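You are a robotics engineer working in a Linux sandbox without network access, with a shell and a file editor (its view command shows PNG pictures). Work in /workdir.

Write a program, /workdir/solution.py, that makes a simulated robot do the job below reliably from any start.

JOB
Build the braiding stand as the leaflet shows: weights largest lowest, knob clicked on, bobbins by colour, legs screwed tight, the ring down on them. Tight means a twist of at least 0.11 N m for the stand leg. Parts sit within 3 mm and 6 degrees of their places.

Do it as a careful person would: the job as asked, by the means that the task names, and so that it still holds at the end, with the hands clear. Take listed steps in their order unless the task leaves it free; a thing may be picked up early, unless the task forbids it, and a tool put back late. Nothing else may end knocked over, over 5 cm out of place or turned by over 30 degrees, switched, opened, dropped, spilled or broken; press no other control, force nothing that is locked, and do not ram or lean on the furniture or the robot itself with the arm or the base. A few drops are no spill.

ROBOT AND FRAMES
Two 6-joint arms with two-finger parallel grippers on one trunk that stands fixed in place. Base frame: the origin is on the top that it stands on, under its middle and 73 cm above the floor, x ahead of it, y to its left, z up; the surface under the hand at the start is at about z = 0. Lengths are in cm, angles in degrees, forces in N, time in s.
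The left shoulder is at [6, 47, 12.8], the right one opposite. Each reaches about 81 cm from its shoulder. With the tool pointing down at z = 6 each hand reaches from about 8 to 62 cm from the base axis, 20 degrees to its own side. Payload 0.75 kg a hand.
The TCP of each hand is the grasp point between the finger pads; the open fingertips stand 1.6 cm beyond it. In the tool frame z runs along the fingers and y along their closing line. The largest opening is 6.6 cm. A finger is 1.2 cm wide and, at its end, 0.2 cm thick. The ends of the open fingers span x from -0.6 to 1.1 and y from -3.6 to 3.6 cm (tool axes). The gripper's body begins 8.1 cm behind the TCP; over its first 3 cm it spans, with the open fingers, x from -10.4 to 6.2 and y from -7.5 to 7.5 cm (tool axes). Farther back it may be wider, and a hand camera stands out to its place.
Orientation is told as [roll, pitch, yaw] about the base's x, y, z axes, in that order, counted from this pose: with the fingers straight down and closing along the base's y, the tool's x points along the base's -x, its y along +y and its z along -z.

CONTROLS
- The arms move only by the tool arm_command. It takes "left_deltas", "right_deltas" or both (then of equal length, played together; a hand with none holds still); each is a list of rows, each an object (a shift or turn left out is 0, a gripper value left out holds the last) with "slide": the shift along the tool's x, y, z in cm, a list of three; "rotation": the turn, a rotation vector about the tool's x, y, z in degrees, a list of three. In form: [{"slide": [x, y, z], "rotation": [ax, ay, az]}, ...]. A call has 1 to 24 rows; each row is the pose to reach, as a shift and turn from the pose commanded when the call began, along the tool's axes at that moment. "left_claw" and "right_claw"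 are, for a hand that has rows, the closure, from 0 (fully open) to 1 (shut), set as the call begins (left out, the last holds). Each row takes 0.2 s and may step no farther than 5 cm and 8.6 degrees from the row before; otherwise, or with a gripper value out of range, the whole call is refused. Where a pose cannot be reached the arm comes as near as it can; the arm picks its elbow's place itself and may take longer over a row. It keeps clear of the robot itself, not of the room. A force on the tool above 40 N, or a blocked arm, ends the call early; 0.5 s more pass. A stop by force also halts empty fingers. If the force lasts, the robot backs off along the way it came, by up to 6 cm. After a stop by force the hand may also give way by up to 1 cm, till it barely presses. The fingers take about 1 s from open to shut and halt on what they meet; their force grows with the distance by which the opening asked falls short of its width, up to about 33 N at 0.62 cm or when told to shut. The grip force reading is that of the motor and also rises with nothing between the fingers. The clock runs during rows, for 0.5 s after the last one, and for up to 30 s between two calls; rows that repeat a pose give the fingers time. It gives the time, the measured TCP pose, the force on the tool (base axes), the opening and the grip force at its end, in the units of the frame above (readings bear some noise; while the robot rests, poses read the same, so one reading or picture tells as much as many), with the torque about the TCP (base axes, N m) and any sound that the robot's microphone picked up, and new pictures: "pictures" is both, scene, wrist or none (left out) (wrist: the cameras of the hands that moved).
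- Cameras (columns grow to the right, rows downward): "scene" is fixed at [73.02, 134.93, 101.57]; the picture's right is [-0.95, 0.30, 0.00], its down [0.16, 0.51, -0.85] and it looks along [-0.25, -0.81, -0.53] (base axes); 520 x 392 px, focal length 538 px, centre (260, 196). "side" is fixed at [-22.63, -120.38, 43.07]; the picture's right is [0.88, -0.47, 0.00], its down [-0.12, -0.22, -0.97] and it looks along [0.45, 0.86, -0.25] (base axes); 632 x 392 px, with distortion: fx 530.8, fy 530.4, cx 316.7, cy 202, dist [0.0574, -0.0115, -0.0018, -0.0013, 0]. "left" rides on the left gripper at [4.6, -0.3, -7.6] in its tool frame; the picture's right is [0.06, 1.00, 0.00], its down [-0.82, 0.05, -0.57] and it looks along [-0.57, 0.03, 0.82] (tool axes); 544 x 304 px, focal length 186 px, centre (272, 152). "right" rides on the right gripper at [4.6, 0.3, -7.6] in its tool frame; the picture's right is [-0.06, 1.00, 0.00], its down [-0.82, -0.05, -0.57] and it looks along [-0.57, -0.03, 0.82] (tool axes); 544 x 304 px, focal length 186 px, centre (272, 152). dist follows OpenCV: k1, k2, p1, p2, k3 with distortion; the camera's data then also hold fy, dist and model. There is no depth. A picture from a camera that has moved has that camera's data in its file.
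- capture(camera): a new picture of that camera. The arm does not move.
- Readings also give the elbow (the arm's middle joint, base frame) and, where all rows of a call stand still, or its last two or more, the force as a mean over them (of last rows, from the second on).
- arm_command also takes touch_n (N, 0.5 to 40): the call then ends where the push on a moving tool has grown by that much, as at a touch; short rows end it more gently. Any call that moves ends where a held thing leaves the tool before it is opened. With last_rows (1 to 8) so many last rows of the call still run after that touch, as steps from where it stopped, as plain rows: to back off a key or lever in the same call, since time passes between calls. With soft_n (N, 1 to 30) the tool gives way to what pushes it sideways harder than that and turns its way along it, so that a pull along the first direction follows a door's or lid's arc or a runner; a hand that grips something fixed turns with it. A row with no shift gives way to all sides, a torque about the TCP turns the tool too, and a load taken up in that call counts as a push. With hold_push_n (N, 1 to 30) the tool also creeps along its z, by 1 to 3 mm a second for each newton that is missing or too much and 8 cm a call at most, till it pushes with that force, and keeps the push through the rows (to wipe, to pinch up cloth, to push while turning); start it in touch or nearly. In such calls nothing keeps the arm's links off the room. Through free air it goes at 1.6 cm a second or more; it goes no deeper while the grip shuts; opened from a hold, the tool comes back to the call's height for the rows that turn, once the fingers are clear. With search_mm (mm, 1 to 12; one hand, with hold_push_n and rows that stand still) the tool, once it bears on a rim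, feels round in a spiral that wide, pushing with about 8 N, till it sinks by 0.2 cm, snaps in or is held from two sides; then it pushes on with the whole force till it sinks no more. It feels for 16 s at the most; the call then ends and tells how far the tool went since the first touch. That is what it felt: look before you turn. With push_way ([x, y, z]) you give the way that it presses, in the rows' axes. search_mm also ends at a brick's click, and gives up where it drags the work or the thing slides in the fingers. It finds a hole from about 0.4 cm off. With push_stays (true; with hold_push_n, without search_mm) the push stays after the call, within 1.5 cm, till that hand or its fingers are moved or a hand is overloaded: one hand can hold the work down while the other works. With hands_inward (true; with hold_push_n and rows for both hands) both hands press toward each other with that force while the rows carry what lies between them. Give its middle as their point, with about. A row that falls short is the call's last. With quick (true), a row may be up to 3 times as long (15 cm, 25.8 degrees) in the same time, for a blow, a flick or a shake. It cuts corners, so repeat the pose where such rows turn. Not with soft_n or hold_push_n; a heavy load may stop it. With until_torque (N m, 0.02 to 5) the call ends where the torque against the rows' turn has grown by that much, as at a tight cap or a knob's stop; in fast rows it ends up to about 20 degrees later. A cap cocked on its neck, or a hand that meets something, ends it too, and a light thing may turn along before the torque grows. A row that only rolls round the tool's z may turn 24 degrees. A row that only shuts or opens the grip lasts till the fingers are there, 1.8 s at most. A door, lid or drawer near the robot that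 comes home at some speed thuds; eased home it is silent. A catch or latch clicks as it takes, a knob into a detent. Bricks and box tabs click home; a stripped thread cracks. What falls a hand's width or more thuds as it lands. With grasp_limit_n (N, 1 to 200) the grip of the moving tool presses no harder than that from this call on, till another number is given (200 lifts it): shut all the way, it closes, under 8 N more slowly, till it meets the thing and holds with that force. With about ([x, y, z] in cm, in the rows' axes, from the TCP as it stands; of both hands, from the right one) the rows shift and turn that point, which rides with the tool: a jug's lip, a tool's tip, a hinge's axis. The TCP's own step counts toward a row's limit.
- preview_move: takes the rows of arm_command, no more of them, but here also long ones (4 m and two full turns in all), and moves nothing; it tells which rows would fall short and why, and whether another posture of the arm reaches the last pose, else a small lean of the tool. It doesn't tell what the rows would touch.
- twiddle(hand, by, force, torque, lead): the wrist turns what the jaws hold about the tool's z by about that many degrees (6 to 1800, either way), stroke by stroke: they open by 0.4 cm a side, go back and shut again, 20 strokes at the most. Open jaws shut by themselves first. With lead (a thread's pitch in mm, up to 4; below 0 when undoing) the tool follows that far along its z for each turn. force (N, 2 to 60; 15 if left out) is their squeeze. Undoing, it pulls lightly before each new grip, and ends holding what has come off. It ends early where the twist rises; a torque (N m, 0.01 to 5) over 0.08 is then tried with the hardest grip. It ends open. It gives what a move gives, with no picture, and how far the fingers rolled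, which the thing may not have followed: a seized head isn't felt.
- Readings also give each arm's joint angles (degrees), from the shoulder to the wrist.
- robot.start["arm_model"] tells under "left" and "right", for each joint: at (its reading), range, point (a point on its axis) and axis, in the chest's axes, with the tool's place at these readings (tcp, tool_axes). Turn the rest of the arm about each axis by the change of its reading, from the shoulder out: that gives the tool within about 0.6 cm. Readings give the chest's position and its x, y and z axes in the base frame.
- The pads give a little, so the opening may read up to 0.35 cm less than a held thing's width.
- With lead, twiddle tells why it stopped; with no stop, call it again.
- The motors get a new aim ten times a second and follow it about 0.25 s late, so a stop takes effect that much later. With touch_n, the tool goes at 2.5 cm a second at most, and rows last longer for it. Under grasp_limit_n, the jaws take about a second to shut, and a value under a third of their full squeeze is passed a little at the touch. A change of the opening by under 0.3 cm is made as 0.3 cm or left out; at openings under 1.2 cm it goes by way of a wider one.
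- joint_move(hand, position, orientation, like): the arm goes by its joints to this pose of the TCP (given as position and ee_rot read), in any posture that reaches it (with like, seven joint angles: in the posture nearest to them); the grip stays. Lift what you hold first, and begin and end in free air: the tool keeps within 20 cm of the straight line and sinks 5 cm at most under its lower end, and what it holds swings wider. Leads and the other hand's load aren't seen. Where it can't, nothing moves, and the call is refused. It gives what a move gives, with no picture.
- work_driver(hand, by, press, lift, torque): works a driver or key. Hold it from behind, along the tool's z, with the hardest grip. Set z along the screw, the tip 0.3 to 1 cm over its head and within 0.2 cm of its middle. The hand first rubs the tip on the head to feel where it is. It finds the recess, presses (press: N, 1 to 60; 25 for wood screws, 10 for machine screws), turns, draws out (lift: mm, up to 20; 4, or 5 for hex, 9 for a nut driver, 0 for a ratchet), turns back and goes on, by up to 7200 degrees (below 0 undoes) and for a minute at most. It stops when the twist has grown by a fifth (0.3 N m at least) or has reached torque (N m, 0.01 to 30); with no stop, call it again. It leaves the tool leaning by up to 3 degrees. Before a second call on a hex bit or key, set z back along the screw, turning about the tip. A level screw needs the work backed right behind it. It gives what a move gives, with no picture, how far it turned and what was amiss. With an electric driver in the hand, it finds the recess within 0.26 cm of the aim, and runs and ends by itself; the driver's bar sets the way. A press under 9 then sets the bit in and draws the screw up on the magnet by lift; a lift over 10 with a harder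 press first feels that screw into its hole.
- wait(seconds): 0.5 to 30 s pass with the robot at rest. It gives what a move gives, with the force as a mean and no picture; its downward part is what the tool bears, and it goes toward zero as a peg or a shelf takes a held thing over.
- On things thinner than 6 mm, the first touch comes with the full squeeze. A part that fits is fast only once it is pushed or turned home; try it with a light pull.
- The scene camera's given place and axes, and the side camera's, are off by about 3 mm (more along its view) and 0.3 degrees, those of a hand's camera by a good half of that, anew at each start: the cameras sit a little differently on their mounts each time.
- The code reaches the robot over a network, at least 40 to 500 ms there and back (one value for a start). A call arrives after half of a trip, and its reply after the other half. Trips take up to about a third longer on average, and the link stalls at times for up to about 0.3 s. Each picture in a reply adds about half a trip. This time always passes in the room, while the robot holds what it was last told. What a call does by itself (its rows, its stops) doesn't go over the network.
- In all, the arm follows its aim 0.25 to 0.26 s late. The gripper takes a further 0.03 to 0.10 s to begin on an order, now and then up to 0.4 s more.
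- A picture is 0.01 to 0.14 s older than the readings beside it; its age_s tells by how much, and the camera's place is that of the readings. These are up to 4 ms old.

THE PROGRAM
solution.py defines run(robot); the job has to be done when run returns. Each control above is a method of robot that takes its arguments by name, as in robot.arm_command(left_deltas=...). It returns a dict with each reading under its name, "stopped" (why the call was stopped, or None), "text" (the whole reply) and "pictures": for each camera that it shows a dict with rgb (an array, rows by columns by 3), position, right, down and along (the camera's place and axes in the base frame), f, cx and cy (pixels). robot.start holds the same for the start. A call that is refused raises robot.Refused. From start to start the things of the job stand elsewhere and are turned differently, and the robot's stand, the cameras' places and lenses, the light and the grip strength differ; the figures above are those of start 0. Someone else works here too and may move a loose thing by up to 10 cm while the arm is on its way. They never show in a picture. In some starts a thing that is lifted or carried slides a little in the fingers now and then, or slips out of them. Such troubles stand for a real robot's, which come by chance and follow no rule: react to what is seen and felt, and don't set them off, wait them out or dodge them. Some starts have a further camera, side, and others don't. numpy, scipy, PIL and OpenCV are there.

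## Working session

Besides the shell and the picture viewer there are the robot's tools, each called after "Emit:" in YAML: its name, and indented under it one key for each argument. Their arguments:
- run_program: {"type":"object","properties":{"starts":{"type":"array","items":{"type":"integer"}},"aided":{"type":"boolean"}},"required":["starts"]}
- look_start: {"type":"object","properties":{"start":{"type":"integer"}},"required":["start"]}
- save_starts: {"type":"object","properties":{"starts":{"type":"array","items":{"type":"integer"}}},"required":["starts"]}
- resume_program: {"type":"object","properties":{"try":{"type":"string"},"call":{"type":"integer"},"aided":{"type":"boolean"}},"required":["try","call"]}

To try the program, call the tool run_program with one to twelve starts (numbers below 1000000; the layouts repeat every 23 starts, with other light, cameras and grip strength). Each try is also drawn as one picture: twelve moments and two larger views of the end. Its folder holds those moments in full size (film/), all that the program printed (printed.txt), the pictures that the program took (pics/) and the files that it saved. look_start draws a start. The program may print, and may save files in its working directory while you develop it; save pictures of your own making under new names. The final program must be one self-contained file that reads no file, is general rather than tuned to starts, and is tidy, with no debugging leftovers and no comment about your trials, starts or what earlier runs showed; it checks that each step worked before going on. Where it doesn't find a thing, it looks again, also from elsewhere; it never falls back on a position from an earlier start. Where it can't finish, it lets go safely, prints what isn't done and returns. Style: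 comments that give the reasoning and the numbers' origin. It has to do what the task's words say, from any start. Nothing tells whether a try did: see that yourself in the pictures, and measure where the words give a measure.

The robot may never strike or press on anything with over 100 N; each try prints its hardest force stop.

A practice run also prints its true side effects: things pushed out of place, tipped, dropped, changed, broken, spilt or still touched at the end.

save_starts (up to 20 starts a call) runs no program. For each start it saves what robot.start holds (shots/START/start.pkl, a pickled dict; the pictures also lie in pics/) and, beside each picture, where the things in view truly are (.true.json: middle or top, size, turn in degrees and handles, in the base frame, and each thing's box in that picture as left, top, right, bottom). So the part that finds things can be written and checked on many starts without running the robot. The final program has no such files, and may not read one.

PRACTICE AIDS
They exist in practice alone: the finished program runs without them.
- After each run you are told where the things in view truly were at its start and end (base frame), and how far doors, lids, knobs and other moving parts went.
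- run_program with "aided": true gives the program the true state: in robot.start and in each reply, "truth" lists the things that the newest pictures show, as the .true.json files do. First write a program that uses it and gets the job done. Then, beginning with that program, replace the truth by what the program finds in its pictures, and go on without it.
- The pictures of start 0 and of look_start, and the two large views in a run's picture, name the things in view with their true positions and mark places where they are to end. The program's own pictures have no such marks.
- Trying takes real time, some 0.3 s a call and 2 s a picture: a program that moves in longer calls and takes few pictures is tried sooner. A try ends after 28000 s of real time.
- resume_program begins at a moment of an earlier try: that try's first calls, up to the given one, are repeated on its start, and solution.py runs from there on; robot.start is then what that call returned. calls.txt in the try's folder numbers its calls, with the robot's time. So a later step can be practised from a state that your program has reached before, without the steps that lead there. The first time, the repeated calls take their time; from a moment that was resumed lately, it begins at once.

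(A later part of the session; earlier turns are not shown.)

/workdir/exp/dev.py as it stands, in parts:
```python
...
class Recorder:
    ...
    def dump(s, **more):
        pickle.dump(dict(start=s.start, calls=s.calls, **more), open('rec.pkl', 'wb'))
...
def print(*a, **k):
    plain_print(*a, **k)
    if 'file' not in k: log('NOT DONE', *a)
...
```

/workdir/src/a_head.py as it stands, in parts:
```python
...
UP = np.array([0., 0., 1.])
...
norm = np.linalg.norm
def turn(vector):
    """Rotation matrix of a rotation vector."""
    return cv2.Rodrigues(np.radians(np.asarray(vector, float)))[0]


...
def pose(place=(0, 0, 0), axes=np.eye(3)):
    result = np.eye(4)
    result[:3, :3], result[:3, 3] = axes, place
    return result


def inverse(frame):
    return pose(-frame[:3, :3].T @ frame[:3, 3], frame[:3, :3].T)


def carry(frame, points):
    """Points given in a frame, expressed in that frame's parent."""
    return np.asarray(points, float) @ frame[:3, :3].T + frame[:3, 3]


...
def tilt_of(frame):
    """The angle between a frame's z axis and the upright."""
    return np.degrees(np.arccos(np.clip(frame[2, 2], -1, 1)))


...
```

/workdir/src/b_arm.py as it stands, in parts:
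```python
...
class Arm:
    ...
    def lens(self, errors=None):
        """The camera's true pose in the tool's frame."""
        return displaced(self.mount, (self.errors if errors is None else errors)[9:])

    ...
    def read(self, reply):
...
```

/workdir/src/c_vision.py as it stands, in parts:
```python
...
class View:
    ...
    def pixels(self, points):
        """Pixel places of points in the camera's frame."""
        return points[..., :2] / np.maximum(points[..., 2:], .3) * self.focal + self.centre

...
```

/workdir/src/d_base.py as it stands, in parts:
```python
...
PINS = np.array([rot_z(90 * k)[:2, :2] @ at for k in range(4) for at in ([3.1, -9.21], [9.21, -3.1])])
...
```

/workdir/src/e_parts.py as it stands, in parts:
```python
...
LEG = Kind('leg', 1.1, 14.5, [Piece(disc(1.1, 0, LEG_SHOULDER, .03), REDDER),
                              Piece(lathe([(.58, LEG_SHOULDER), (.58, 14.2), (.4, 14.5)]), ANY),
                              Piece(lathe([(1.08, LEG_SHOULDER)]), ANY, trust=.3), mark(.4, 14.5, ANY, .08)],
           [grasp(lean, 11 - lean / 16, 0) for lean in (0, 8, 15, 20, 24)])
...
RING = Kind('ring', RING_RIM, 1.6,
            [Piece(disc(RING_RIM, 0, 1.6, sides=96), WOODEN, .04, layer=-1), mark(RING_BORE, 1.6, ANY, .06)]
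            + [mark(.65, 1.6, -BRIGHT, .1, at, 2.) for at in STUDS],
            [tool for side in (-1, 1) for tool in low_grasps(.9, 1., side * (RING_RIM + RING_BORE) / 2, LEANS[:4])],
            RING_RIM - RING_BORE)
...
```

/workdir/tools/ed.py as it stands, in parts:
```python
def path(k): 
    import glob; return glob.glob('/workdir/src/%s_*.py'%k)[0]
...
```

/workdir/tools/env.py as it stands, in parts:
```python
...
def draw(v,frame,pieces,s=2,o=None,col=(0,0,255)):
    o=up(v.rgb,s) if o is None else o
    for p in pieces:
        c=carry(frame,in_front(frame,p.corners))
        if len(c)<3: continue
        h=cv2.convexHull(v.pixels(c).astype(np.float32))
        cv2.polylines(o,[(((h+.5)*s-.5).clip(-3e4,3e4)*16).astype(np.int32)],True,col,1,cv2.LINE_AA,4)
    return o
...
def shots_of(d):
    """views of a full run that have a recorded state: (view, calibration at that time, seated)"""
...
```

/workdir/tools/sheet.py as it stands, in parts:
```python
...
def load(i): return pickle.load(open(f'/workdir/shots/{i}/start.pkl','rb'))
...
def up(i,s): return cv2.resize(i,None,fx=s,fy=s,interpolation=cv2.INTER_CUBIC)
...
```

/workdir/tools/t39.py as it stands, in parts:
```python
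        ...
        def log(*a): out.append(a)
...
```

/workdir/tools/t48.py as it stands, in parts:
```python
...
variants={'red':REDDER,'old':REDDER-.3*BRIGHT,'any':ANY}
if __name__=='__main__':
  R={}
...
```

View /workdir/view/a.png

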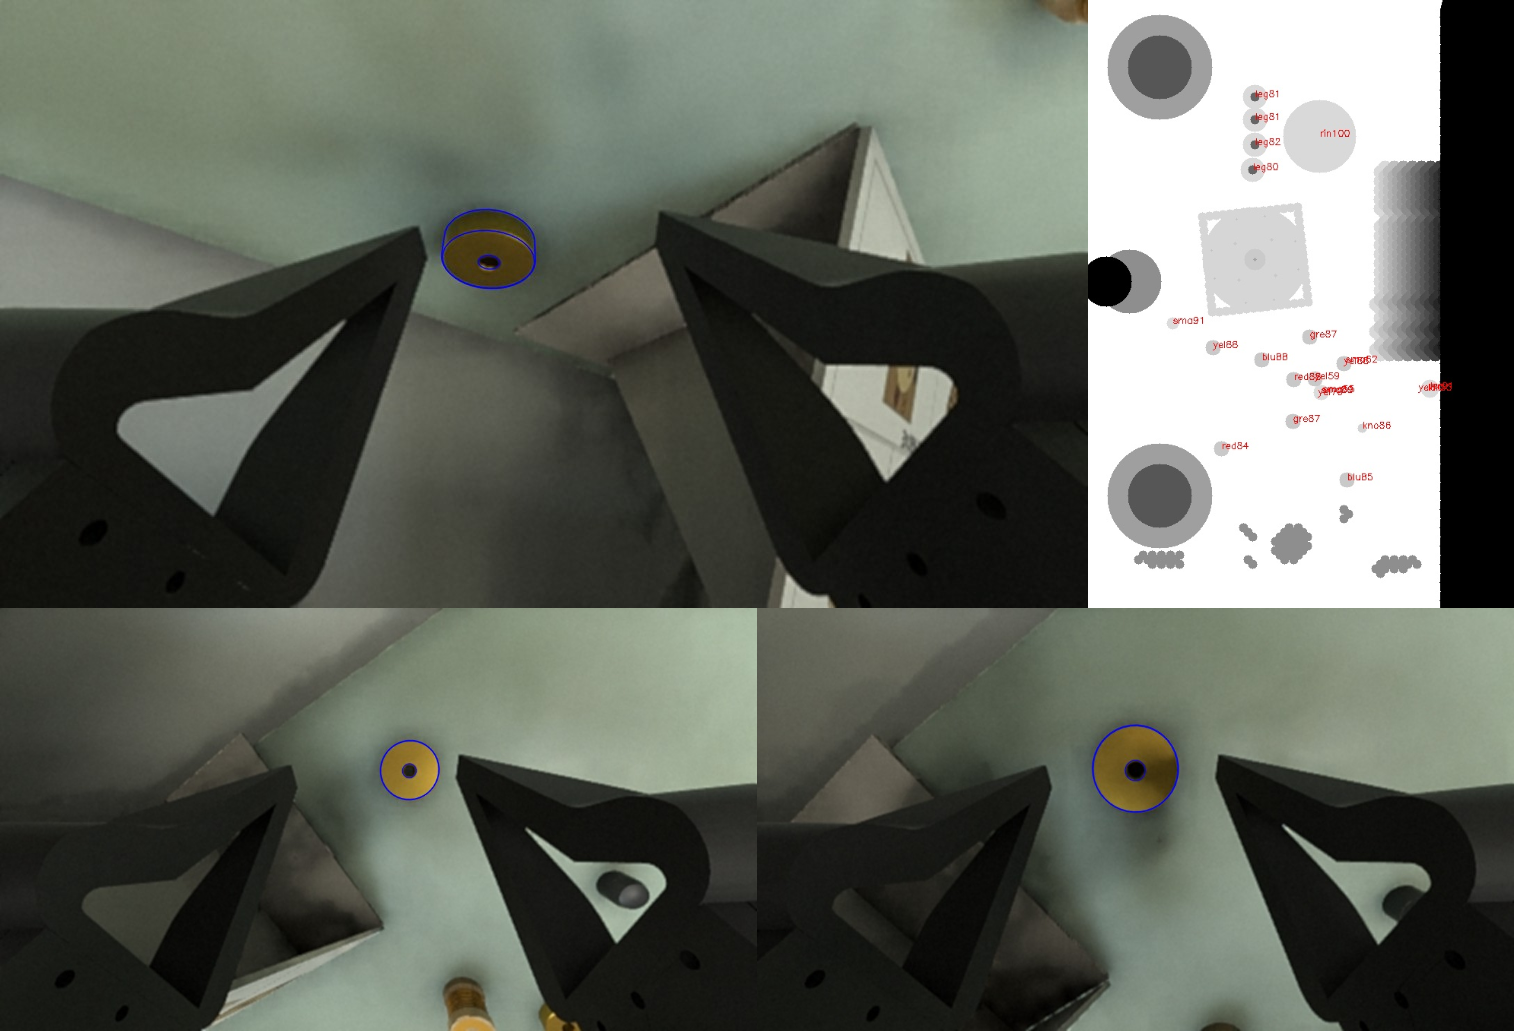

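View /workdir/runs/031_start86/film.png

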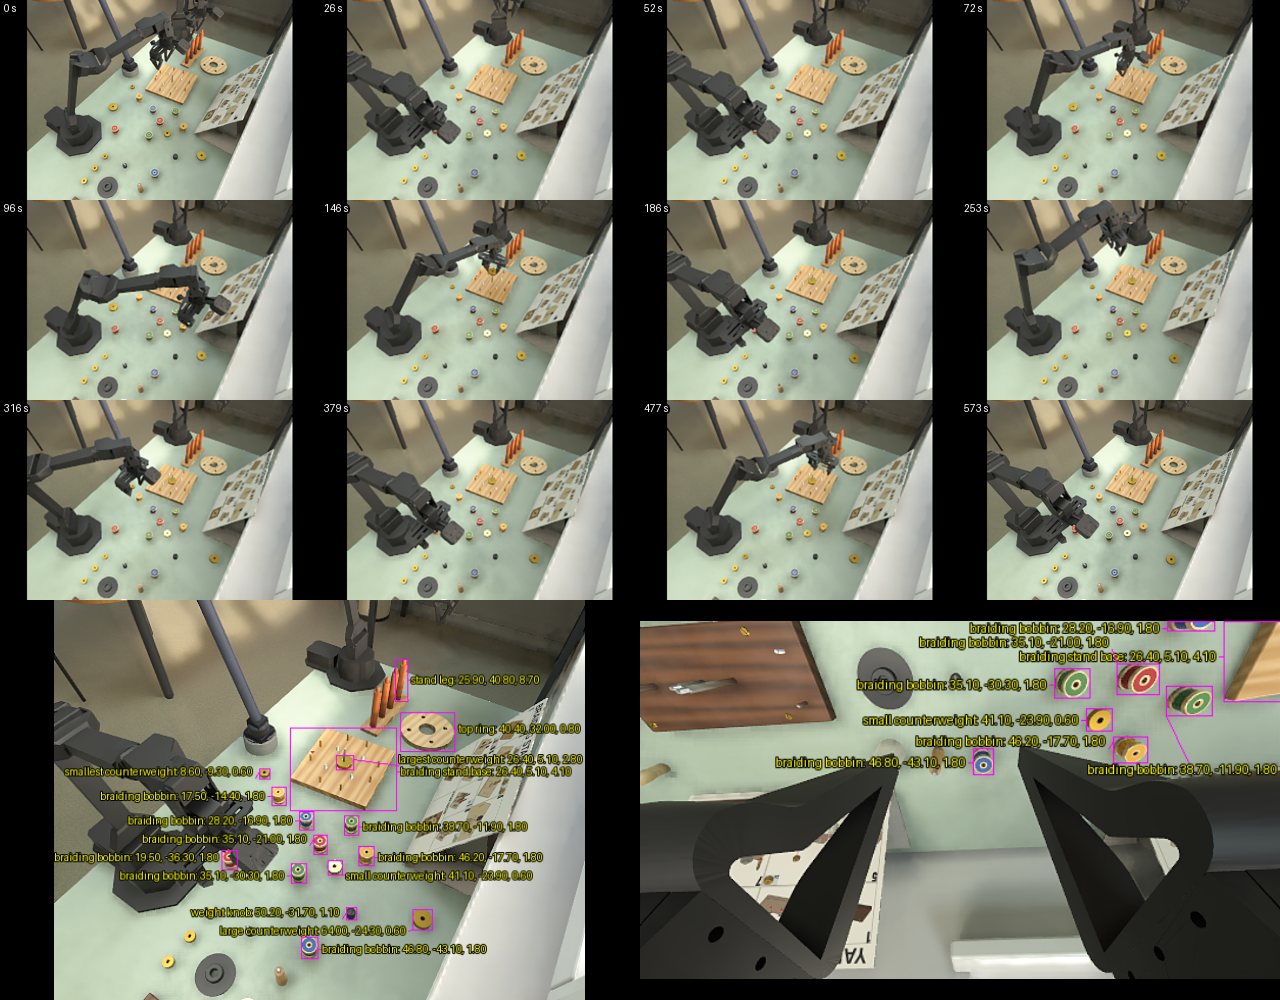

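```bash
cd /workdir && for s in 81 82 84 85 87 88 90 91; do echo == $s; awk '/INSTALL ring/{f=1} f' runs/031_start$s/log.txt | grep -E "seat|push|FAIL|peck|load" | cut -c1-120; done; for s in runs/025*; do grep -E " push" $s/log.txt | tail -1; done
```

```text
== 81
 804   load 0.70 238 [ 0.32  0.06 -0.06  0.93 -0.39 -1.43] 5.55
 806   load 0.72 247 [ 0.01  0.   -0.   -0.05 -0.03 -0.08] 5.55
 812  peck [-0. -0.] True [-0.04  0.08 -1.  ]
 820   load 0.71 239 [ 0.04  0.03 -0.27 -1.73 -0.72 -0.28] 5.55
 820  seat [0.04 0.02 0.12] 
 839  push 0.58 
 839 FAILURE the ring does not go down on the legs
 853  push 0.10 
== 82
 853   load 0.56 169 [ 0.32 -0.15 -0.1  -1.42 -2.43  0.35] 5.54
 855   load 0.63 183 [0.12 0.04 0.02 1.72 3.25 2.72] 5.54
 862  peck [-0. -0.] True [-0.04 -0.09 -0.73]
 870   load 0.69 198 [ 0.01 -0.03 -0.11  0.99 -1.2   0.24] 5.54
 870  seat [ 0.01 -0.06  0.1 ] 
 888  push -0.08 
== 84
 782   load 0.69 209 [ 0.37  0.01  0.1   0.71  0.1  -2.64] 5.5
 784   load 0.72 216 [-0.01 -0.    0.01  0.02  0.02  0.06] 5.5
 789  peck [-0. -0.] True [-0.03  0.01 -0.92]
 795   load 0.73 214 [ 0.03  0.02 -0.13 -0.65 -0.01  0.02] 5.5
 795  seat [-0.02  0.13  0.21] 
 819  push -0.00 
== 85
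 788   load 0.71 221 [ 0.41  0.05 -0.03  0.41  0.66 -2.62] 5.5
 790   load 0.72 224 [ 0.02 -0.    0.01 -0.09 -0.27 -0.21] 5.5
 798  peck [-0. -0.] True [-0.05 -0.02 -1.04]
 805   load 0.69 208 [ 0.02  0.02 -0.15 -0.82 -1.36 -0.54] 5.51
 805  seat [-0.08 -0.08  0.2 ] 
 827  push -0.14 
== 87
 918   load 0.69 217 [ 0.42 -0.05 -0.09  1.29  0.62 -2.58] 5.51
 920   load 0.72 225 [ 0.01  0.    0.01 -0.02 -0.1  -0.14] 5.51
 928  peck [-0. -0.] True [ 0.    0.03 -0.73]
 935   load 0.68 210 [ 0.    0.01 -0.1  -0.82 -1.26 -0.13] 5.51
 935  seat [-0.05 -0.02  0.32] 
 950  push -0.13 
== 88
 802   load 0.70 235 [ 0.78 -0.01 -0.01  0.41  0.38 -4.83] 5.47
 804   load 0.74 250 [-0.   -0.   -0.   -0.09  0.03 -0.23] 5.47
 809  peck [-0. -0.] True [-0.09  0.05 -0.81]
 817   load 0.69 225 [-0.11  0.03 -0.16 -1.17 -0.86  0.55] 5.47
 817  seat [-0.04  0.01  0.23] 
 836  push -0.02 
== 90
 761   load 0.64 196 [ 0.39 -0.03 -0.03 -0.89 -0.01  1.85] 5.55
 763   load 0.66 200 [-0.   -0.   -0.   -0.04 -0.04 -0.03] 5.55
 769  peck [-0. -0.] True [-0.09  0.   -1.06]
 775   load 0.69 213 [-0.02 -0.    0.01  0.12 -2.15  0.07] 5.55
 775  seat [-0.06 -0.01  0.18] 
 792  push -0.06 
== 91
1033   load 0.73 217 [ 0.41 -0.04  0.01 -0.64  1.02  2.54] 5.44
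1035   load 0.73 217 [ 0.06  0.02  0.02  0.5  -1.04  0.05] 5.44
1042  peck [-0. -0.] True [-0.09 -0.07 -0.97]
1048   load 0.73 217 [ 0.02  0.01 -0.03  0.11  0.46  0.22] 5.44
1048  seat [ 0.06 -0.02  0.22] 
1066  push 0.79 
1066 FAILURE the ring does not go down on the legs
1079  push 0.40 
1079 FAILURE the ring does not go down on the legs
1099  push 0.36 
1099 FAILURE the ring does not go down on the legs
 811  push -0.02 
 932  push 0.03 
 923  push 0.05 
 838  push 0.03 
1096  push -0.05 
1058  push 0.11 
 983  push -0.12 
 835  push 0.11 
```

```bash
cd /workdir && awk '$1>=330 && $1<=380' runs/031_start85/log.txt | grep -v "poise\|route" | cut -c1-140; echo; awk '$1>=425 && $1<=480' runs/031_start87/log.txt | grep -v "poise\|route" | cut -c1-140
```

```text
 332    sink 2.43 F 2
 333    sink 2.16 F 2
 335  grip 2.93 [-0.01  0.   -0.07 -0.   -0.62  0.  ]
 336   stance 1.3 best 1.3
 338   load 0.85 250 [-0.14 -0.03  0.02  0.02 -1.24  0.  ] 2.92
 338   base 0.84 152 [ 0.03 -0.11 -0.03  0.07  0.03 -0.  ]
 338   stance 1.6 best 1.6
 340   load 0.85 253 [ 0.   -0.01  0.   -0.05  0.02 -0.  ] 2.92
 340   base 0.85 152 [-0.   -0.03  0.02  0.06  0.05 -0.03]
 340   stance 1.6 best 1.6
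 345    sink 4.37 F 2
 346    sink 4.08 F -0
 347    sink 4.04 F 4
 348    sink 3.44 F -0
 348  peck [-0. -0.] True [-0.02  0.03 -0.96]
 351   load 0.90 257 [-0.16  0.01 -0.03 -0.25 -2.22  0.  ] 2.82
 351   base 0.84 139 [-0.03  0.    0.01  0.01 -0.01 -0.08]
 351  seat [ 0.15 -0.02  0.66] 
 351 FAILURE the green bobbin does not reach its seat
 354 board [29.5 -1.5  0. ] 0.60
 354   base 0.95 141 [ 0.32  0.05  0.03 -0.01  0.14 -0.14]
 354   stance 3.1 best 3.1
 356   load 0.84 240 [-0.02  0.    0.01 -0.09 -0.13 -0.  ] 2.82
 356   base 0.86 158 [-0.26 -0.06  0.    0.03 -0.05 -0.06]
 356   stance 3.2 best 3.2
 358   load 0.86 246 [ 0.01 -0.01  0.    0.04  0.23  0.  ] 2.82
 358   base 0.78 134 [-0.09 -0.02 -0.   -0.   -0.07 -0.07]
 358   stance 3.0 best 3.0
 365    sink 3.67 F 3
 365  peck [-0. -0.] True [-0.02 -0.04 -0.73]
 367    sink 2.17 F 2
 369   load 0.86 244 [-0.04 -0.01  0.01  0.28 -0.72 -0.  ] 2.81
 369   base 0.83 138 [-0.06 -0.01 -0.    0.   -0.09 -0.03]
 369  seat [ 0.01 -0.01 -0.03] 
 372 INSTALL green bobbin [-9.21 -3.1   2.2 ]
 372  move 0.1 relay 0.1 [ 19.36 -33.04  -0.02] 0
 372   right lean 0 [ 46.4  -16.36 150.14   0.05  47.32  -0.3 ] [54.41 23.1  93.31  0.05 64.57 -2.62]
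 375   close green bobbin 0.87 261 [ 20.06 -32.72   0.19] 0
 375   close green bobbin 0.27 82 [ 19.7  -32.8    0.02] 0
 380    sink 2.10 F 1

 426   load 0.77 233 [ 0.03  0.01 -0.02 -0.12  0.55 -0.  ] 2.81
 426   base 0.37 70 [ 0.08  0.22  0.07 -0.01  0.16 -0.19]
 426   stance 0.2 best 0.2
 431    sink 4.73 F 13
 432    sink 4.67 F 16
 432  peck [-0.12  0.04] False [-0.06 -0.01  0.27]
 434   load 0.76 231 [-0.01 -0.01 -0.05 -0.01 -0.38 -0.  ] 2.81
 434   base 0.37 71 [ 0.1   0.2   0.07 -0.01  0.19 -0.25]
 434   stance 0.2 best 0.2
 438    sink 4.19 F 3
 439    sink 4.09 F 3
 440    sink 3.72 F 3
 441    sink 3.45 F 4
 441  peck [0.12 0.12] True [ 0.16 -0.05 -0.95]
 443    sink 2.37 F 4
 444    sink 2.31 F 11
 446   load 0.85 211 [ -1.1    0.01   0.38  -0.11 -13.8    0.  ] 2.81
 446   base 0.73 142 [ 0.17  0.33  0.2  -0.04 -0.06  0.08]
 446  seat [ 0.74 -0.54 -0.28] 
 446 FAILURE the green bobbin does not reach its seat
 449 board [28. -2.  0.] 0.64
 449   base 0.91 126 [ 0.12 -0.23 -0.24  0.01  0.46 -0.46]
 449   stance 1.7 best 1.7
 451   load 0.79 197 [-0.01 -0.03 -0.    0.17 -0.2   0.  ] 2.81
 451   base 0.74 139 [-0.09  0.16  0.07 -0.07 -0.16  0.39]
 451   stance 1.7 best 1.7
 453   load 0.86 262 [ 1.04  0.01 -0.45  0.07 12.12 -0.  ] 2.81
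 453   base 0.83 135 [-0.02  0.05 -0.   -0.07 -0.03  0.07]
 453   stance 0.5 best 0.5
 459    sink 3.86 F -0
 460    sink 3.52 F 1
 460  peck [-0. -0.] True [-0.06 -0.06 -0.88]
 462    sink 2.32 F 8
 464   load 0.87 214 [ -0.97   0.02   0.36  -0.08 -12.02  -0.  ] 2.81
 464   base 0.77 149 [-0.05  0.13  0.06 -0.01 -0.13  0.22]
 464  seat [ 0.75 -0.45 -0.27] 
 464 FAILURE the green bobbin does not reach its seat
 467 board [28. -2.  0.] 0.65
 467   base 0.90 123 [ 0.15 -0.15 -0.15  0.01  0.43 -0.43]
 469   load 0.97 289 [ 0.94 -0.01 -0.33 -0.1  11.32  0.  ] 2.81
 469   base 0.78 66 [-0.12  0.24  0.02  0.06 -0.    0.08]
 471   load 0.96 288 [-0.   -0.02  0.    0.36 -0.09 -0.  ] 2.81
 471   base 0.87 76 [-0.07  0.11  0.03  0.05 -0.01  0.08]
 472    sink -0.01 F 4
 473    sink -0.08 F 16
 474    sink -0.21 F 19
 475    sink -0.48 F 21
 478  move 0.1 relay 0.1 [ 13.89 -20.39   0.  ] 0
 478   right lean 0 [ 73.57  -1.01 133.04   0.25  47.58  -1.17] [55.64 22.   94.54  0.25 63.02 -2.69]
```

```bash
cd /workdir && awk '$1>=1046 && $1<=1100' runs/031_start91/log.txt | cut -c1-140 | head -70; python3 - <<'EOF'
import cv2,numpy as np,glob
d='runs/031_start87/'
print(sorted(f[-14:] for f in glob.glob(d+'s04[0-9]*')))
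a=[cv2.imread(d+f)[120:520,294:794] for f in ('s0426_load.jpg','s0446_load.jpg','s0451_load.jpg','s0453_load.jpg','s0464_load.jpg','s0469_load.jpg')]
cv2.imwrite('view/a.png',np.vstack([np.hstack(a[:3]),np.hstack(a[3:])]))
EOF
```

```text
1046    sink 15.38 F 2
1048   load 0.73 217 [ 0.02  0.01 -0.03  0.11  0.46  0.22] 5.44
1048   base 0.88 30 [-0.02 -0.01 -0.   -0.   -0.04  0.05]
1048  seat [ 0.06 -0.02  0.22] 
1051   route 0.0 1
1053    poise 0.20 1.52
1054    poise 0.23 0.98
1055    poise 0.03 0.34
1056    poise 0.08 1.93
1057    poise 0.03 1.00
1058    sink 17.97 F -4
1059    sink 17.43 F -1
1060    sink 17.15 F -3
1061    sink 16.80 F 1
1062    sink 16.79 F 14
1063    sink 16.78 F 9
1064    press 18.397404955514773 [ 1.1 -1.1 17.1] 
1066  push 0.79 
1066 FAILURE the ring does not go down on the legs
1067   route 0.0 1
1069 board [34.5 -0.5  0. ] 0.65
1069   base 0.96 91 [ 0.07  0.03  0.04  0.    0.06 -0.04]
1069   route 0.0 1
1071    poise 0.12 1.21
1072    poise 0.11 1.55
1073    poise 0.06 0.67
1074    poise 0.02 1.26
1075    sink 16.78 F 2
1076    sink 16.77 F 10
1077    sink 16.77 F 21
1079  push 0.40 
1079 FAILURE the ring does not go down on the legs
1080   route 0.0 1
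1082 board [35.  -0.5  0. ] 0.65
1082   base 0.96 92 [ 0.04  0.01  0.01  0.    0.07 -0.05]
1082   route 0.0 1
1084    poise 0.17 0.84
1085    poise 0.17 0.03
1086    poise 0.01 0.43
1087    poise 0.01 1.86
1088    poise 0.05 0.31
1089    poise 0.14 0.61
1090    poise 0.09 0.51
1091    poise 0.13 0.88
1092    sink 16.79 F -3
1093    sink 16.80 F -0
1094    sink 16.80 F 10
1095    press 18.394985411970904 [-0.2 -0.6 11.2] 
1096    press 18.393686677836076 [-6.  10.5 10.5] 
1097    press 18.38575343067004 [-0.5 -0.3 17.9] 
1099  push 0.36 
1099 FAILURE the ring does not go down on the legs
1100   route 0.0 1
['/s0481_pre.jpg', 's0401_load.jpg', 's0403_load.jpg', 's0410_load.jpg', 's0419_load.jpg', 's0426_load.jpg', 's0434_load.jpg', 's0446_load.jpg', 's0451_load.jpg', 's0453_load.jpg', 's0464_load.jpg', 's0469_load.jpg', 's0471_load.jpg', 's0490_load.jpg', 's0492_load.jpg']
```

View /workdir/view/a.png

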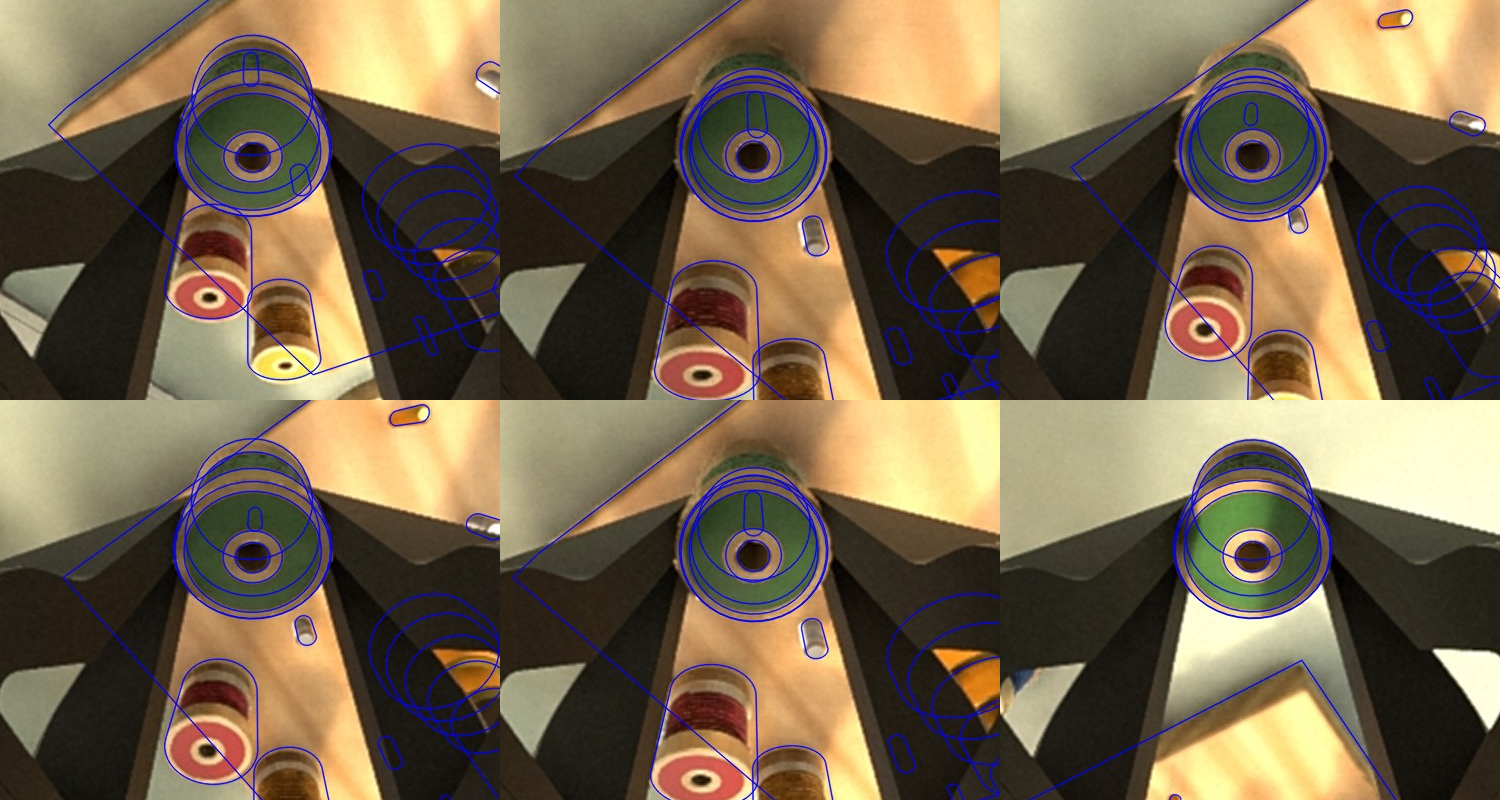

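```bash
cd /workdir && python3 - <<'EOF'
import glob,re,numpy as np
for d in sorted(glob.glob('runs/025*')+glob.glob('runs/030*')+glob.glob('runs/031*')):
    kind=None; out=[]
    for l in open(d+'/log.txt'):
        w=l.split()
        if len(w)<2 or not w[0].isdigit(): continue
        if w[1]=='INSTALL': kind=w[2][:3]+w[3][0]
        if w[1]=='load':
            c=np.array(l[l.index('[')+1:l.index(']')].split(),float)
            if abs(c[4])>5 or np.hypot(c[0],c[2])>.9: out.append('%s %s %s/%s x%.1f z%.1f a%.0f'%(w[0],kind,w[2],w[3],c[0],c[2],c[4]))
    if out: print(d[5:],' | '.join(out))
EOF
cat tools/t39.py; awk '$1>=455 && $1<=590' runs/031_start91/log.txt | grep -v "poise\|route\|stance" | cut -c1-110 | head -90
```

```text
025_start48 272 yelb 0.69/176 x-0.9 z0.8 a-7 | 280 yelb 0.65/179 x0.9 z-0.8 a7 | 280 yelb 0.64/178 x0.9 z-0.8 a7 | 659 leg[ 0.88/175 x0.3 z1.0 a1
025_start52 674 leg[ 0.80/180 x-0.6 z-0.3 a-6
025_start54 311 redb 0.85/253 x-0.7 z0.2 a-15
025_start57 493 leg[ 0.36/79 x-0.0 z0.9 a5 | 495 leg[ 0.36/84 x-0.0 z1.1 a6
025_start58 544 leg[ 0.60/119 x-0.1 z0.8 a-6
025_start61 363 greb 0.73/223 x-0.3 z0.2 a-11
030_start75 641 leg[ 0.53/87 x-0.6 z0.8 a-4 | 643 leg[ 0.78/122 x0.2 z1.0 a1
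031_start87 446 greb 0.85/211 x-1.1 z0.4 a-14 | 453 greb 0.86/262 x1.0 z-0.5 a12 | 464 greb 0.87/214 x-1.0 z0.4 a-12 | 469 greb 0.97/289 x0.9 z-0.3 a11
exec(open('/workdir/tools/env.py').read())
# replay measure_hold, chained within one grip; compare with the recorded result
B=Builder.__new__(Builder); n=0; T=0
for d in sorted(sum([glob.glob('runs/%s*'%a) for a in sys.argv[1:]],[])):
    L=[l for l in open(d+'/log.txt').read().split('\n') if len(l.split())>1 and l.split()[0].isdigit()]
    grips=[int(l.split()[0]) for l in L if l.split()[1]=='grip']; first={}
    for l in L:
        if l.split()[1]=='load': first.setdefault(int(l.split()[0]),[]).append(np.array([float(x) for x in l.split('[')[1].split(']')[0].split()]))
    last=None
    for v,C,se in shots_of(d):
        if v.tag!='load': continue
        g=max(x for x in grips if x<=v.i); old=v.arm.held.copy()
        if g!=last:
            c=first[v.i][-1]; held=pose(old[:3,3]-c[:3],turn(-c[3:])@old[:3,:3])
        last=g; v.arm.held=held; out=[]
        def log(*a): out.append(a)
        t=time.time(); B.measure_hold(v); T+=time.time()-t; n+=1; step=difference(v.arm.held,held); held=v.arm.held
        e=difference(held,old)
        if norm(e[:3])>.12 or norm(step[:3])>.25: print(d[-2:],v.i,v.arm.load.name,out[0][0],'step',step[[0,2,4]],'vs old',e[[0,2,4]])
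print(n,T/n)
 457   load 0.75 222 [-0.25  0.05  0.17 -1.09 -0.43 -0.  ] 2.92
 457   base 0.97 150 [ 0.04 -0.02 -0.12 -0.02 -0.03  0.15]
 459   load 0.73 217 [-0.01 -0.    0.03 -0.14 -0.07  0.  ] 2.92
 459   base 0.97 161 [ 0.02 -0.03 -0.05  0.01  0.    0.09]
 465    sink 4.71 F 1
 466    sink 4.51 F 1
 467    sink 4.51 F 4
 468    sink 4.30 F 4
 469    sink 4.02 F 3
 470    sink 3.63 F 3
 470  peck [-0. -0.] True [-0.23 -0.06 -0.77]
 472    sink 2.87 F 2
 473    sink 2.85 F 2
 474    sink 2.79 F 3
 476   load 0.76 224 [-0.   -0.01  0.02  0.09 -0.14 -0.  ] 2.91
 476   base 0.88 132 [-0.02 -0.02 -0.06 -0.01  0.13 -0.08]
 476  seat [-0.26 -0.07  0.58] 
 476 FAILURE the blue bobbin does not reach its seat
 479 board [35. -1.  0.] 0.57
 479   base 0.95 140 [-0.03  0.01  0.02  0.   -0.03  0.02]
 481   load 0.75 223 [-0.01  0.01  0.   -0.11 -0.07  0.  ] 2.91
 481   base 0.98 171 [ 0.08  0.02 -0.01 -0.02 -0.09  0.1 ]
 483   load 0.76 227 [ 0.   -0.02 -0.01  0.24 -0.11 -0.  ] 2.91
 483   base 0.98 165 [ 0.02 -0.   -0.01 -0.   -0.01  0.05]
 489    sink 4.48 F 6
 490    sink 4.48 F 6
 490  peck [-0. -0.] False [-0.16  0.05  0.08]
 492   load 0.74 221 [ 0.    0.01  0.01 -0.14  0.08 -0.  ] 2.91
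 492   base 0.97 154 [ 0.03  0.    0.03  0.03 -0.02  0.05]
 497    sink 4.47 F 2
 498    sink 4.46 F 8
 498  peck [ 0.04 -0.  ] False [-0.04  0.05  0.06]
 500   load 0.75 223 [-0.    0.   -0.    0.   -0.09 -0.  ] 2.91
 500   base 0.98 161 [ 0.02 -0.   -0.    0.01 -0.03  0.05]
 503    sink 4.46 F 3
 504    sink 4.49 F 4
 505    sink 4.47 F 6
 505  peck [ 0.04 -0.04] False [-0.04 -0.02  0.07]
 507   load 0.74 220 [-0.   -0.   -0.    0.04 -0.05 -0.  ] 2.91
 507   base 0.98 159 [-0.01  0.02  0.02 -0.    0.01 -0.02]
 511    sink 4.46 F 4
 512    sink 4.47 F 4
 512  peck [ 0.12 -0.  ] False [-0.02 -0.02  0.07]
 514   load 0.74 221 [ 0.    0.   -0.   -0.02 -0.01 -0.  ] 2.91
 514   base 0.97 155 [ 0.01  0.01  0.    0.    0.04 -0.02]
 523    sink 4.48 F 6
 524    sink 4.47 F 8
 524  peck [ 0.12 -0.  ] False [-0.06  0.05  0.07]
 526   load 0.75 224 [-0.   -0.01 -0.    0.09 -0.08 -0.  ] 2.91
 526   base 0.98 157 [-0.02 -0.02  0.01  0.02 -0.04  0.02]
 531    sink 4.48 F 1
 532    sink 4.48 F 6
 532  peck [ 0.12 -0.04] False [0.07 0.04 0.08]
 534   load 0.77 227 [-0.01  0.02  0.01 -0.18 -0.01  0.  ] 2.9
 534   base 0.97 155 [-0.01  0.    0.01  0.01  0.01 -0.02]
 540    sink 4.76 F 3
 541    sink 4.44 F 3
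 542    sink 4.45 F 6
 543    sink 4.45 F 7
 543  peck [ 0.08 -0.16] False [ 0.05 -0.22  0.05]
 545   load 0.77 228 [-0.   -0.   -0.    0.02 -0.07 -0.  ] 2.9
 545   base 0.98 164 [ 0.01 -0.01 -0.01  0.   -0.05  0.05]
 551    sink 4.51 F 2
 552    sink 4.48 F 4
 553    sink 4.48 F 6
 553  peck [ 0.16 -0.  ] False [0.06 0.04 0.08]
 555   load 0.77 226 [-0.    0.    0.01 -0.06 -0.02 -0.  ] 2.9
 555   base 0.97 152 [ 0.01  0.02  0.01 -0.    0.05 -0.03]
 558    sink 4.47 F 4
 559    sink 4.47 F 5
 559  peck [ 0.2  -0.04] False [0.1  0.09 0.07]
 561   load 0.77 226 [-0.    0.    0.   -0.01 -0.03 -0.  ] 2.9
 561   base 0.97 152 [-0.01 -0.    0.01  0.01  0.01 -0.01]
 565    sink 4.48 F 1
 566    sink 4.46 F 3
 566  peck [-0.12 -0.16] False [-0.2  -0.15  0.06]
 568   load 0.77 226 [ 0.    0.   -0.   -0.05 -0.02 -0.  ] 2.9
 568   base 0.97 162 [ 0.01 -0.01 -0.02  0.   -0.    0.01]
 572    sink 4.46 F 2
 573    sink 4.46 F 5
 574    sink 4.47 F 5
 574  peck [ 0.2  -0.08] False [ 0.03 -0.04  0.07]
 576   load 0.76 225 [-0.    0.    0.    0.   -0.02 -0.  ] 2.9
 576   base 0.97 156 [-0.02 -0.01  0.    0.02 -0.01 -0.01]
 579    sink 4.48 F 3
 580    sink 4.49 F 5
 581    sink 4.48 F 8
 581  peck [ 0.24 -0.08] False [ 0.11 -0.07  0.08]
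 583   load 0.76 223 [-0.   -0.   -0.    0.03 -0.02 -0.  ] 2.9
 583   base 0.97 156 [ 0.01 -0.01 -0.    0.02  0.02 -0.01]
```

```bash
cd /workdir && cat > tools/t49.py <<'EOF'
exec(open('/workdir/tools/env.py').read())
# enlarged crops of held parts: raw and with the model; args: RUN_startN:call ...
rows=[]
for a in sys.argv[1:]:
    d,cs=a.split(':'); cs=[int(c) for c in cs.split(',')]
    for v,C,se in shots_of('runs/'+d):
        if v.i in cs:
            s=4; raw=up(v.rgb,s); o=draw(v,inverse(v.arm.lens())@v.arm.held,v.arm.load.pieces,s)
            c=(v.pixels(carry(inverse(v.arm.lens())@v.arm.held,UP*v.arm.load.height*.7))*s).astype(int)
            crop=lambda im:im[max(0,c[1]-210):max(0,c[1]-210)+420,c[0]-180:c[0]+180]
            rows.append(np.vstack([crop(raw),crop(o)]))
cv2.imwrite('view/a.png',np.hstack(rows))
EOF
grep -E "peck|INSTALL" runs/031_start97/log.txt | cut -c1-90 | sed -n 8,26p; awk '$1>=585 && $1<=640' runs/031_start91/log.txt | grep -v "poise\|route\|stance\|sink" | cut -c1-110;  python3 tools/t49.py 031_start91:459,476,583 031_start85:351; python3 - <<'EOF'
import cv2; a=cv2.imread('/workdir/view/a.png'); print(a.shape)
EOF
```

```text
 178  peck [-0. -0.] True [-0.05 -0.02 -0.85]
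 187 INSTALL knob [0. 0. 7.]
 210  peck [-0. -0.] True [-0.03  0.07 -0.85]
 220 INSTALL yellow bobbin [-3.1   9.21  2.2 ]
 243  peck [-0. -0.] False [ 0.08 -0.11  0.06]
 250  peck [-0.04  0.04] False [ 0.02 -0.12  0.07]
 256  peck [-0.04  0.04] False [-0.05 -0.03  0.09]
 263  peck [0.04 0.08] False [ 0.15 -0.04  0.08]
 271  peck [-0.    0.12] False [0.03 0.03 0.1 ]
 278  peck [-0.08  0.12] False [0.03 0.06 0.07]
 285  peck [-0.16  0.08] False [-0.09  0.01  0.06]
 292  peck [-0.04  0.2 ] False [-0.    0.16  0.06]
 298  peck [-0.2  -0.08] False [-0.05 -0.21  0.05]
 306  peck [-0.2   0.04] True [-0.05  0.06 -0.73]
 313 INSTALL yellow bobbin [ 3.1  -9.21  2.2 ]
 336  peck [-0. -0.] True [-0.04  0.06 -0.88]
 344 INSTALL red bobbin [3.1  9.21 2.2 ]
 370  peck [-0. -0.] True [ 0.1  -0.05 -0.96]
 377 INSTALL red bobbin [-3.1  -9.21  2.2 ]
 586 board [35.  -0.5  0. ] 0.57
 586   base 0.97 136 [-0.02  0.02  0.05  0.01  0.11 -0.1 ]
 588   load 0.74 220 [ 0.   -0.04 -0.04  0.46 -0.41 -0.  ] 2.9
 588   base 0.81 149 [ 0.11  0.13  0.09  0.08 -0.07  0.02]
 590   load 0.86 254 [ 0.07 -0.02 -0.04  0.18  1.23  0.  ] 2.9
 590   base 0.96 117 [ 0.09  0.1   0.04  0.08 -0.02  0.  ]
 597  move 6.0 relay 6.0 [ 39.95 -16.16   0.  ] 0
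 597   right lean 28 [ 37.9   15.96 114.09  21.69  29.18 -38.9 ] [ 55.67  49.93  48.92  16.01  62.45 -38.79]
 600   close blue bobbin 0.94 360 [ 39.13 -15.98  -0.06] 0
 600   close blue bobbin 0.17 67 [ 39.64 -16.06  -0.06] 0
 607  grip 2.83 [-0.13  0.   -0.08 -0.   -1.2   0.  ]
 610   load 0.72 213 [-0.14 -0.04  0.12  0.09 -0.09  0.  ] 2.83
 610   base 0.96 185 [ 0.01 -0.08 -0.16 -0.01  0.    0.09]
 612   load 0.81 240 [ 0.07 -0.01 -0.03  0.03  0.71 -0.  ] 2.83
 612   base 0.97 171 [-0.01 -0.05 -0.07  0.02  0.01  0.03]
 622  peck [-0. -0.] True [-0.03 -0.   -0.93]
 626   load 0.63 183 [-0.05  0.05  0.11 -0.74  2.17 -0.  ] 2.83
 626   base 0.88 126 [-0.01 -0.06 -0.08 -0.01  0.06 -0.07]
 626  seat [-0.18 -0.13 -0.05] 
 629 INSTALL blue bobbin [ 9.21 -3.1   2.2 ]
 629  move 0.2 relay 0.2 [ 29.33 -19.11  -0.07] 0
 629   right lean 0 [ 50.1   12.31 114.3   -2.27  56.81  -7.35] [55.36 24.67 89.62 -2.27 69.13 27.29]
 632   close blue bobbin 0.94 295 [ 29.49 -18.95  -0.08] 0
 632   close blue bobbin 0.94 294 [ 29.49 -18.95  -0.08] 0
 639  grip 3.06 [-0.12  0.    0.08  0.   -0.71 -0.  ]
(840, 1440, 3)
```

View /workdir/view/a.png

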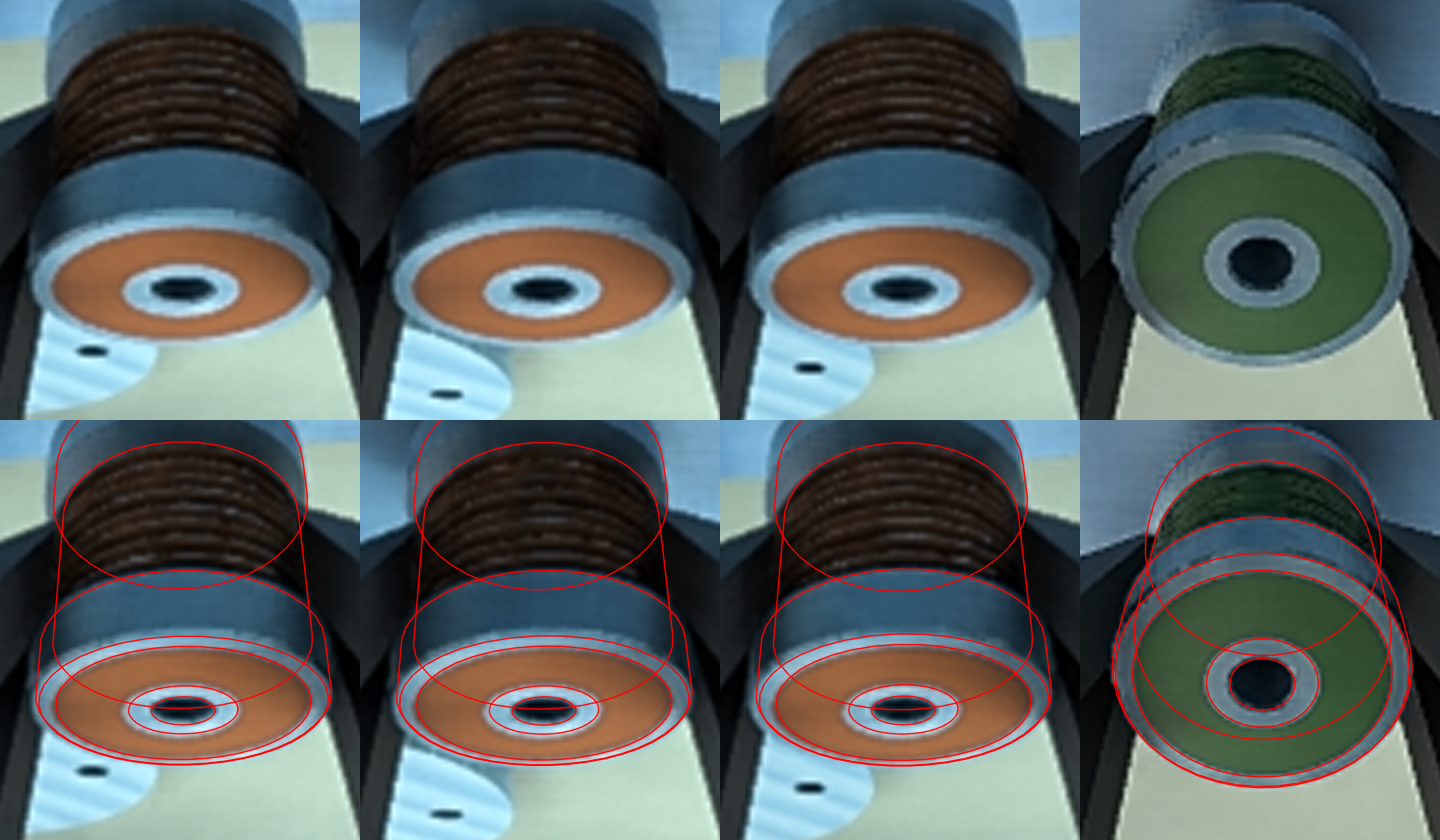

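```bash
cd /workdir && cat > tools/t50.py <<'EOF'
exec(open('/workdir/tools/env.py').read())
import pickle,os
# cache of all views with a held part
if not os.path.exists('/tmp/held.pkl'):
    out=[]
    for d in sorted(glob.glob('runs/025*')+glob.glob('runs/030*')+glob.glob('runs/031*')):
        L=[l.split() for l in open(d+'/log.txt') if len(l.split())>1 and l.split()[0].isdigit()]
        seats={int(w[0]) for w in L if w[1]=='seat'}; grips=[int(w[0]) for w in L if w[1]=='grip']
        first={}
        for l in open(d+'/log.txt'):
            w=l.split()
            if len(w)>1 and w[1]=='load': first.setdefault(int(w[0]),np.array(l[l.index('[')+1:l.index(']')].split(),float))
        pecks=[(int(w[0]),'True' in w) for w in L if w[1]=='peck']
        try:
          for v,C,se in shots_of(d):
            if v.tag=='load' and v.arm.load not in (LEG,RING,None):
                c=first[v.i]; old=v.arm.held; before=pose(old[:3,3]-c[:3],turn(-c[3:])@old[:3,:3])
                out.append(dict(run=d[5:],i=v.i,rgb=v.rgb,focal=v.focal,centre=v.centre,fingers=v.fingers,lens=v.arm.lens(),held=old.copy(),before=before,
                  tool=inverse(C.base)@v.arm.tool(),seat=v.i in seats,kind=v.arm.load.name,grip=max(g for g in grips if g<=v.i),side=v.arm.side,q=v.q.copy(),width=v.arm.width,
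                  misses=sum(not ok for k,ok in pecks if max(g for g in grips if g<=v.i)<k<=v.i)))
        except Exception as e: print(d,e)
    pickle.dump(out,open('/tmp/held.pkl','wb'))
out=pickle.load(open('/tmp/held.pkl','rb'))
def miss(o,held):
    foot=carry(o['tool'],held[:3,3]); pegs=np.vstack([PINS,[0,0]]); peg=pegs[norm(pegs-foot[:2],axis=1).argmin()]
    y=o['tool'][:3,1]*[1,1,0]; y/=norm(y); x=np.cross(y,UP); e=np.r_[foot[:2]-peg,0]
    return np.array([e@x,e@y,foot[2]])
if __name__=='__main__':
  print(len(out))
  for grp in ('bobbin','weight'):
    for side in ('right','left'):
      for lo,hi in ((0,5),(5,12),(12,19),(19,25),(25,40)):
        S=[o for o in out if o['seat'] and grp in o['kind'] and o['side']==side and lo<=180-tilt_of(o['held'])<hi]
        if not S: continue
        E=np.array([miss(o,o['held']) for o in S])
        print(grp,side,lo,len(S),'mean',E.mean(0)[:2],'sd',E.std(0)[:2],'max',abs(E).max(0)[:2],'misses',sum(o['misses'] for o in S),[o['misses'] for o in S if o['misses']>1])
EOF
python3 tools/t50.py
```

```text
1377
bobbin right 0 124 mean [ 0.01 -0.02] sd [0.18 0.06] max [1.91 0.31] misses 3 []
bobbin right 5 43 mean [ 0.08 -0.  ] sd [0.06 0.04] max [0.19 0.13] misses 1 []
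bobbin right 12 28 mean [ 0.15 -0.01] sd [0.21 0.03] max [0.91 0.09] misses 27 [14, 4, 4, 4]
bobbin right 19 18 mean [0.07 0.02] sd [0.08 0.04] max [0.22 0.09] misses 0 []
bobbin right 25 6 mean [0.15 0.04] sd [0.08 0.05] max [0.26 0.13] misses 13 [13]
bobbin left 0 13 mean [0.05 0.02] sd [0.05 0.02] max [0.17 0.06] misses 0 []
bobbin left 5 13 mean [0.04 0.01] sd [0.05 0.03] max [0.16 0.05] misses 0 []
bobbin left 12 7 mean [0.09 0.02] sd [0.1  0.04] max [0.29 0.07] misses 0 []
bobbin left 19 5 mean [0.16 0.05] sd [0.11 0.05] max [0.33 0.1 ] misses 12 [3, 9]
bobbin left 25 2 mean [0.05 0.03] sd [0.03 0.01] max [0.08 0.04] misses 0 []
weight right 0 86 mean [0.01 0.03] sd [0.06 0.03] max [0.4 0.1] misses 0 []
weight right 5 31 mean [0.02 0.01] sd [0.04 0.04] max [0.1  0.09] misses 0 []
weight right 19 16 mean [0.   0.02] sd [0.06 0.04] max [0.13 0.11] misses 0 []
weight right 25 2 mean [ 0.03 -0.  ] sd [0.06 0.04] max [0.08 0.05] misses 0 []
weight left 0 3 mean [ 0.   -0.01] sd [0.05 0.01] max [0.06 0.02] misses 0 []
weight left 19 2 mean [0.03 0.01] sd [0.09 0.05] max [0.12 0.05] misses 0 []
```

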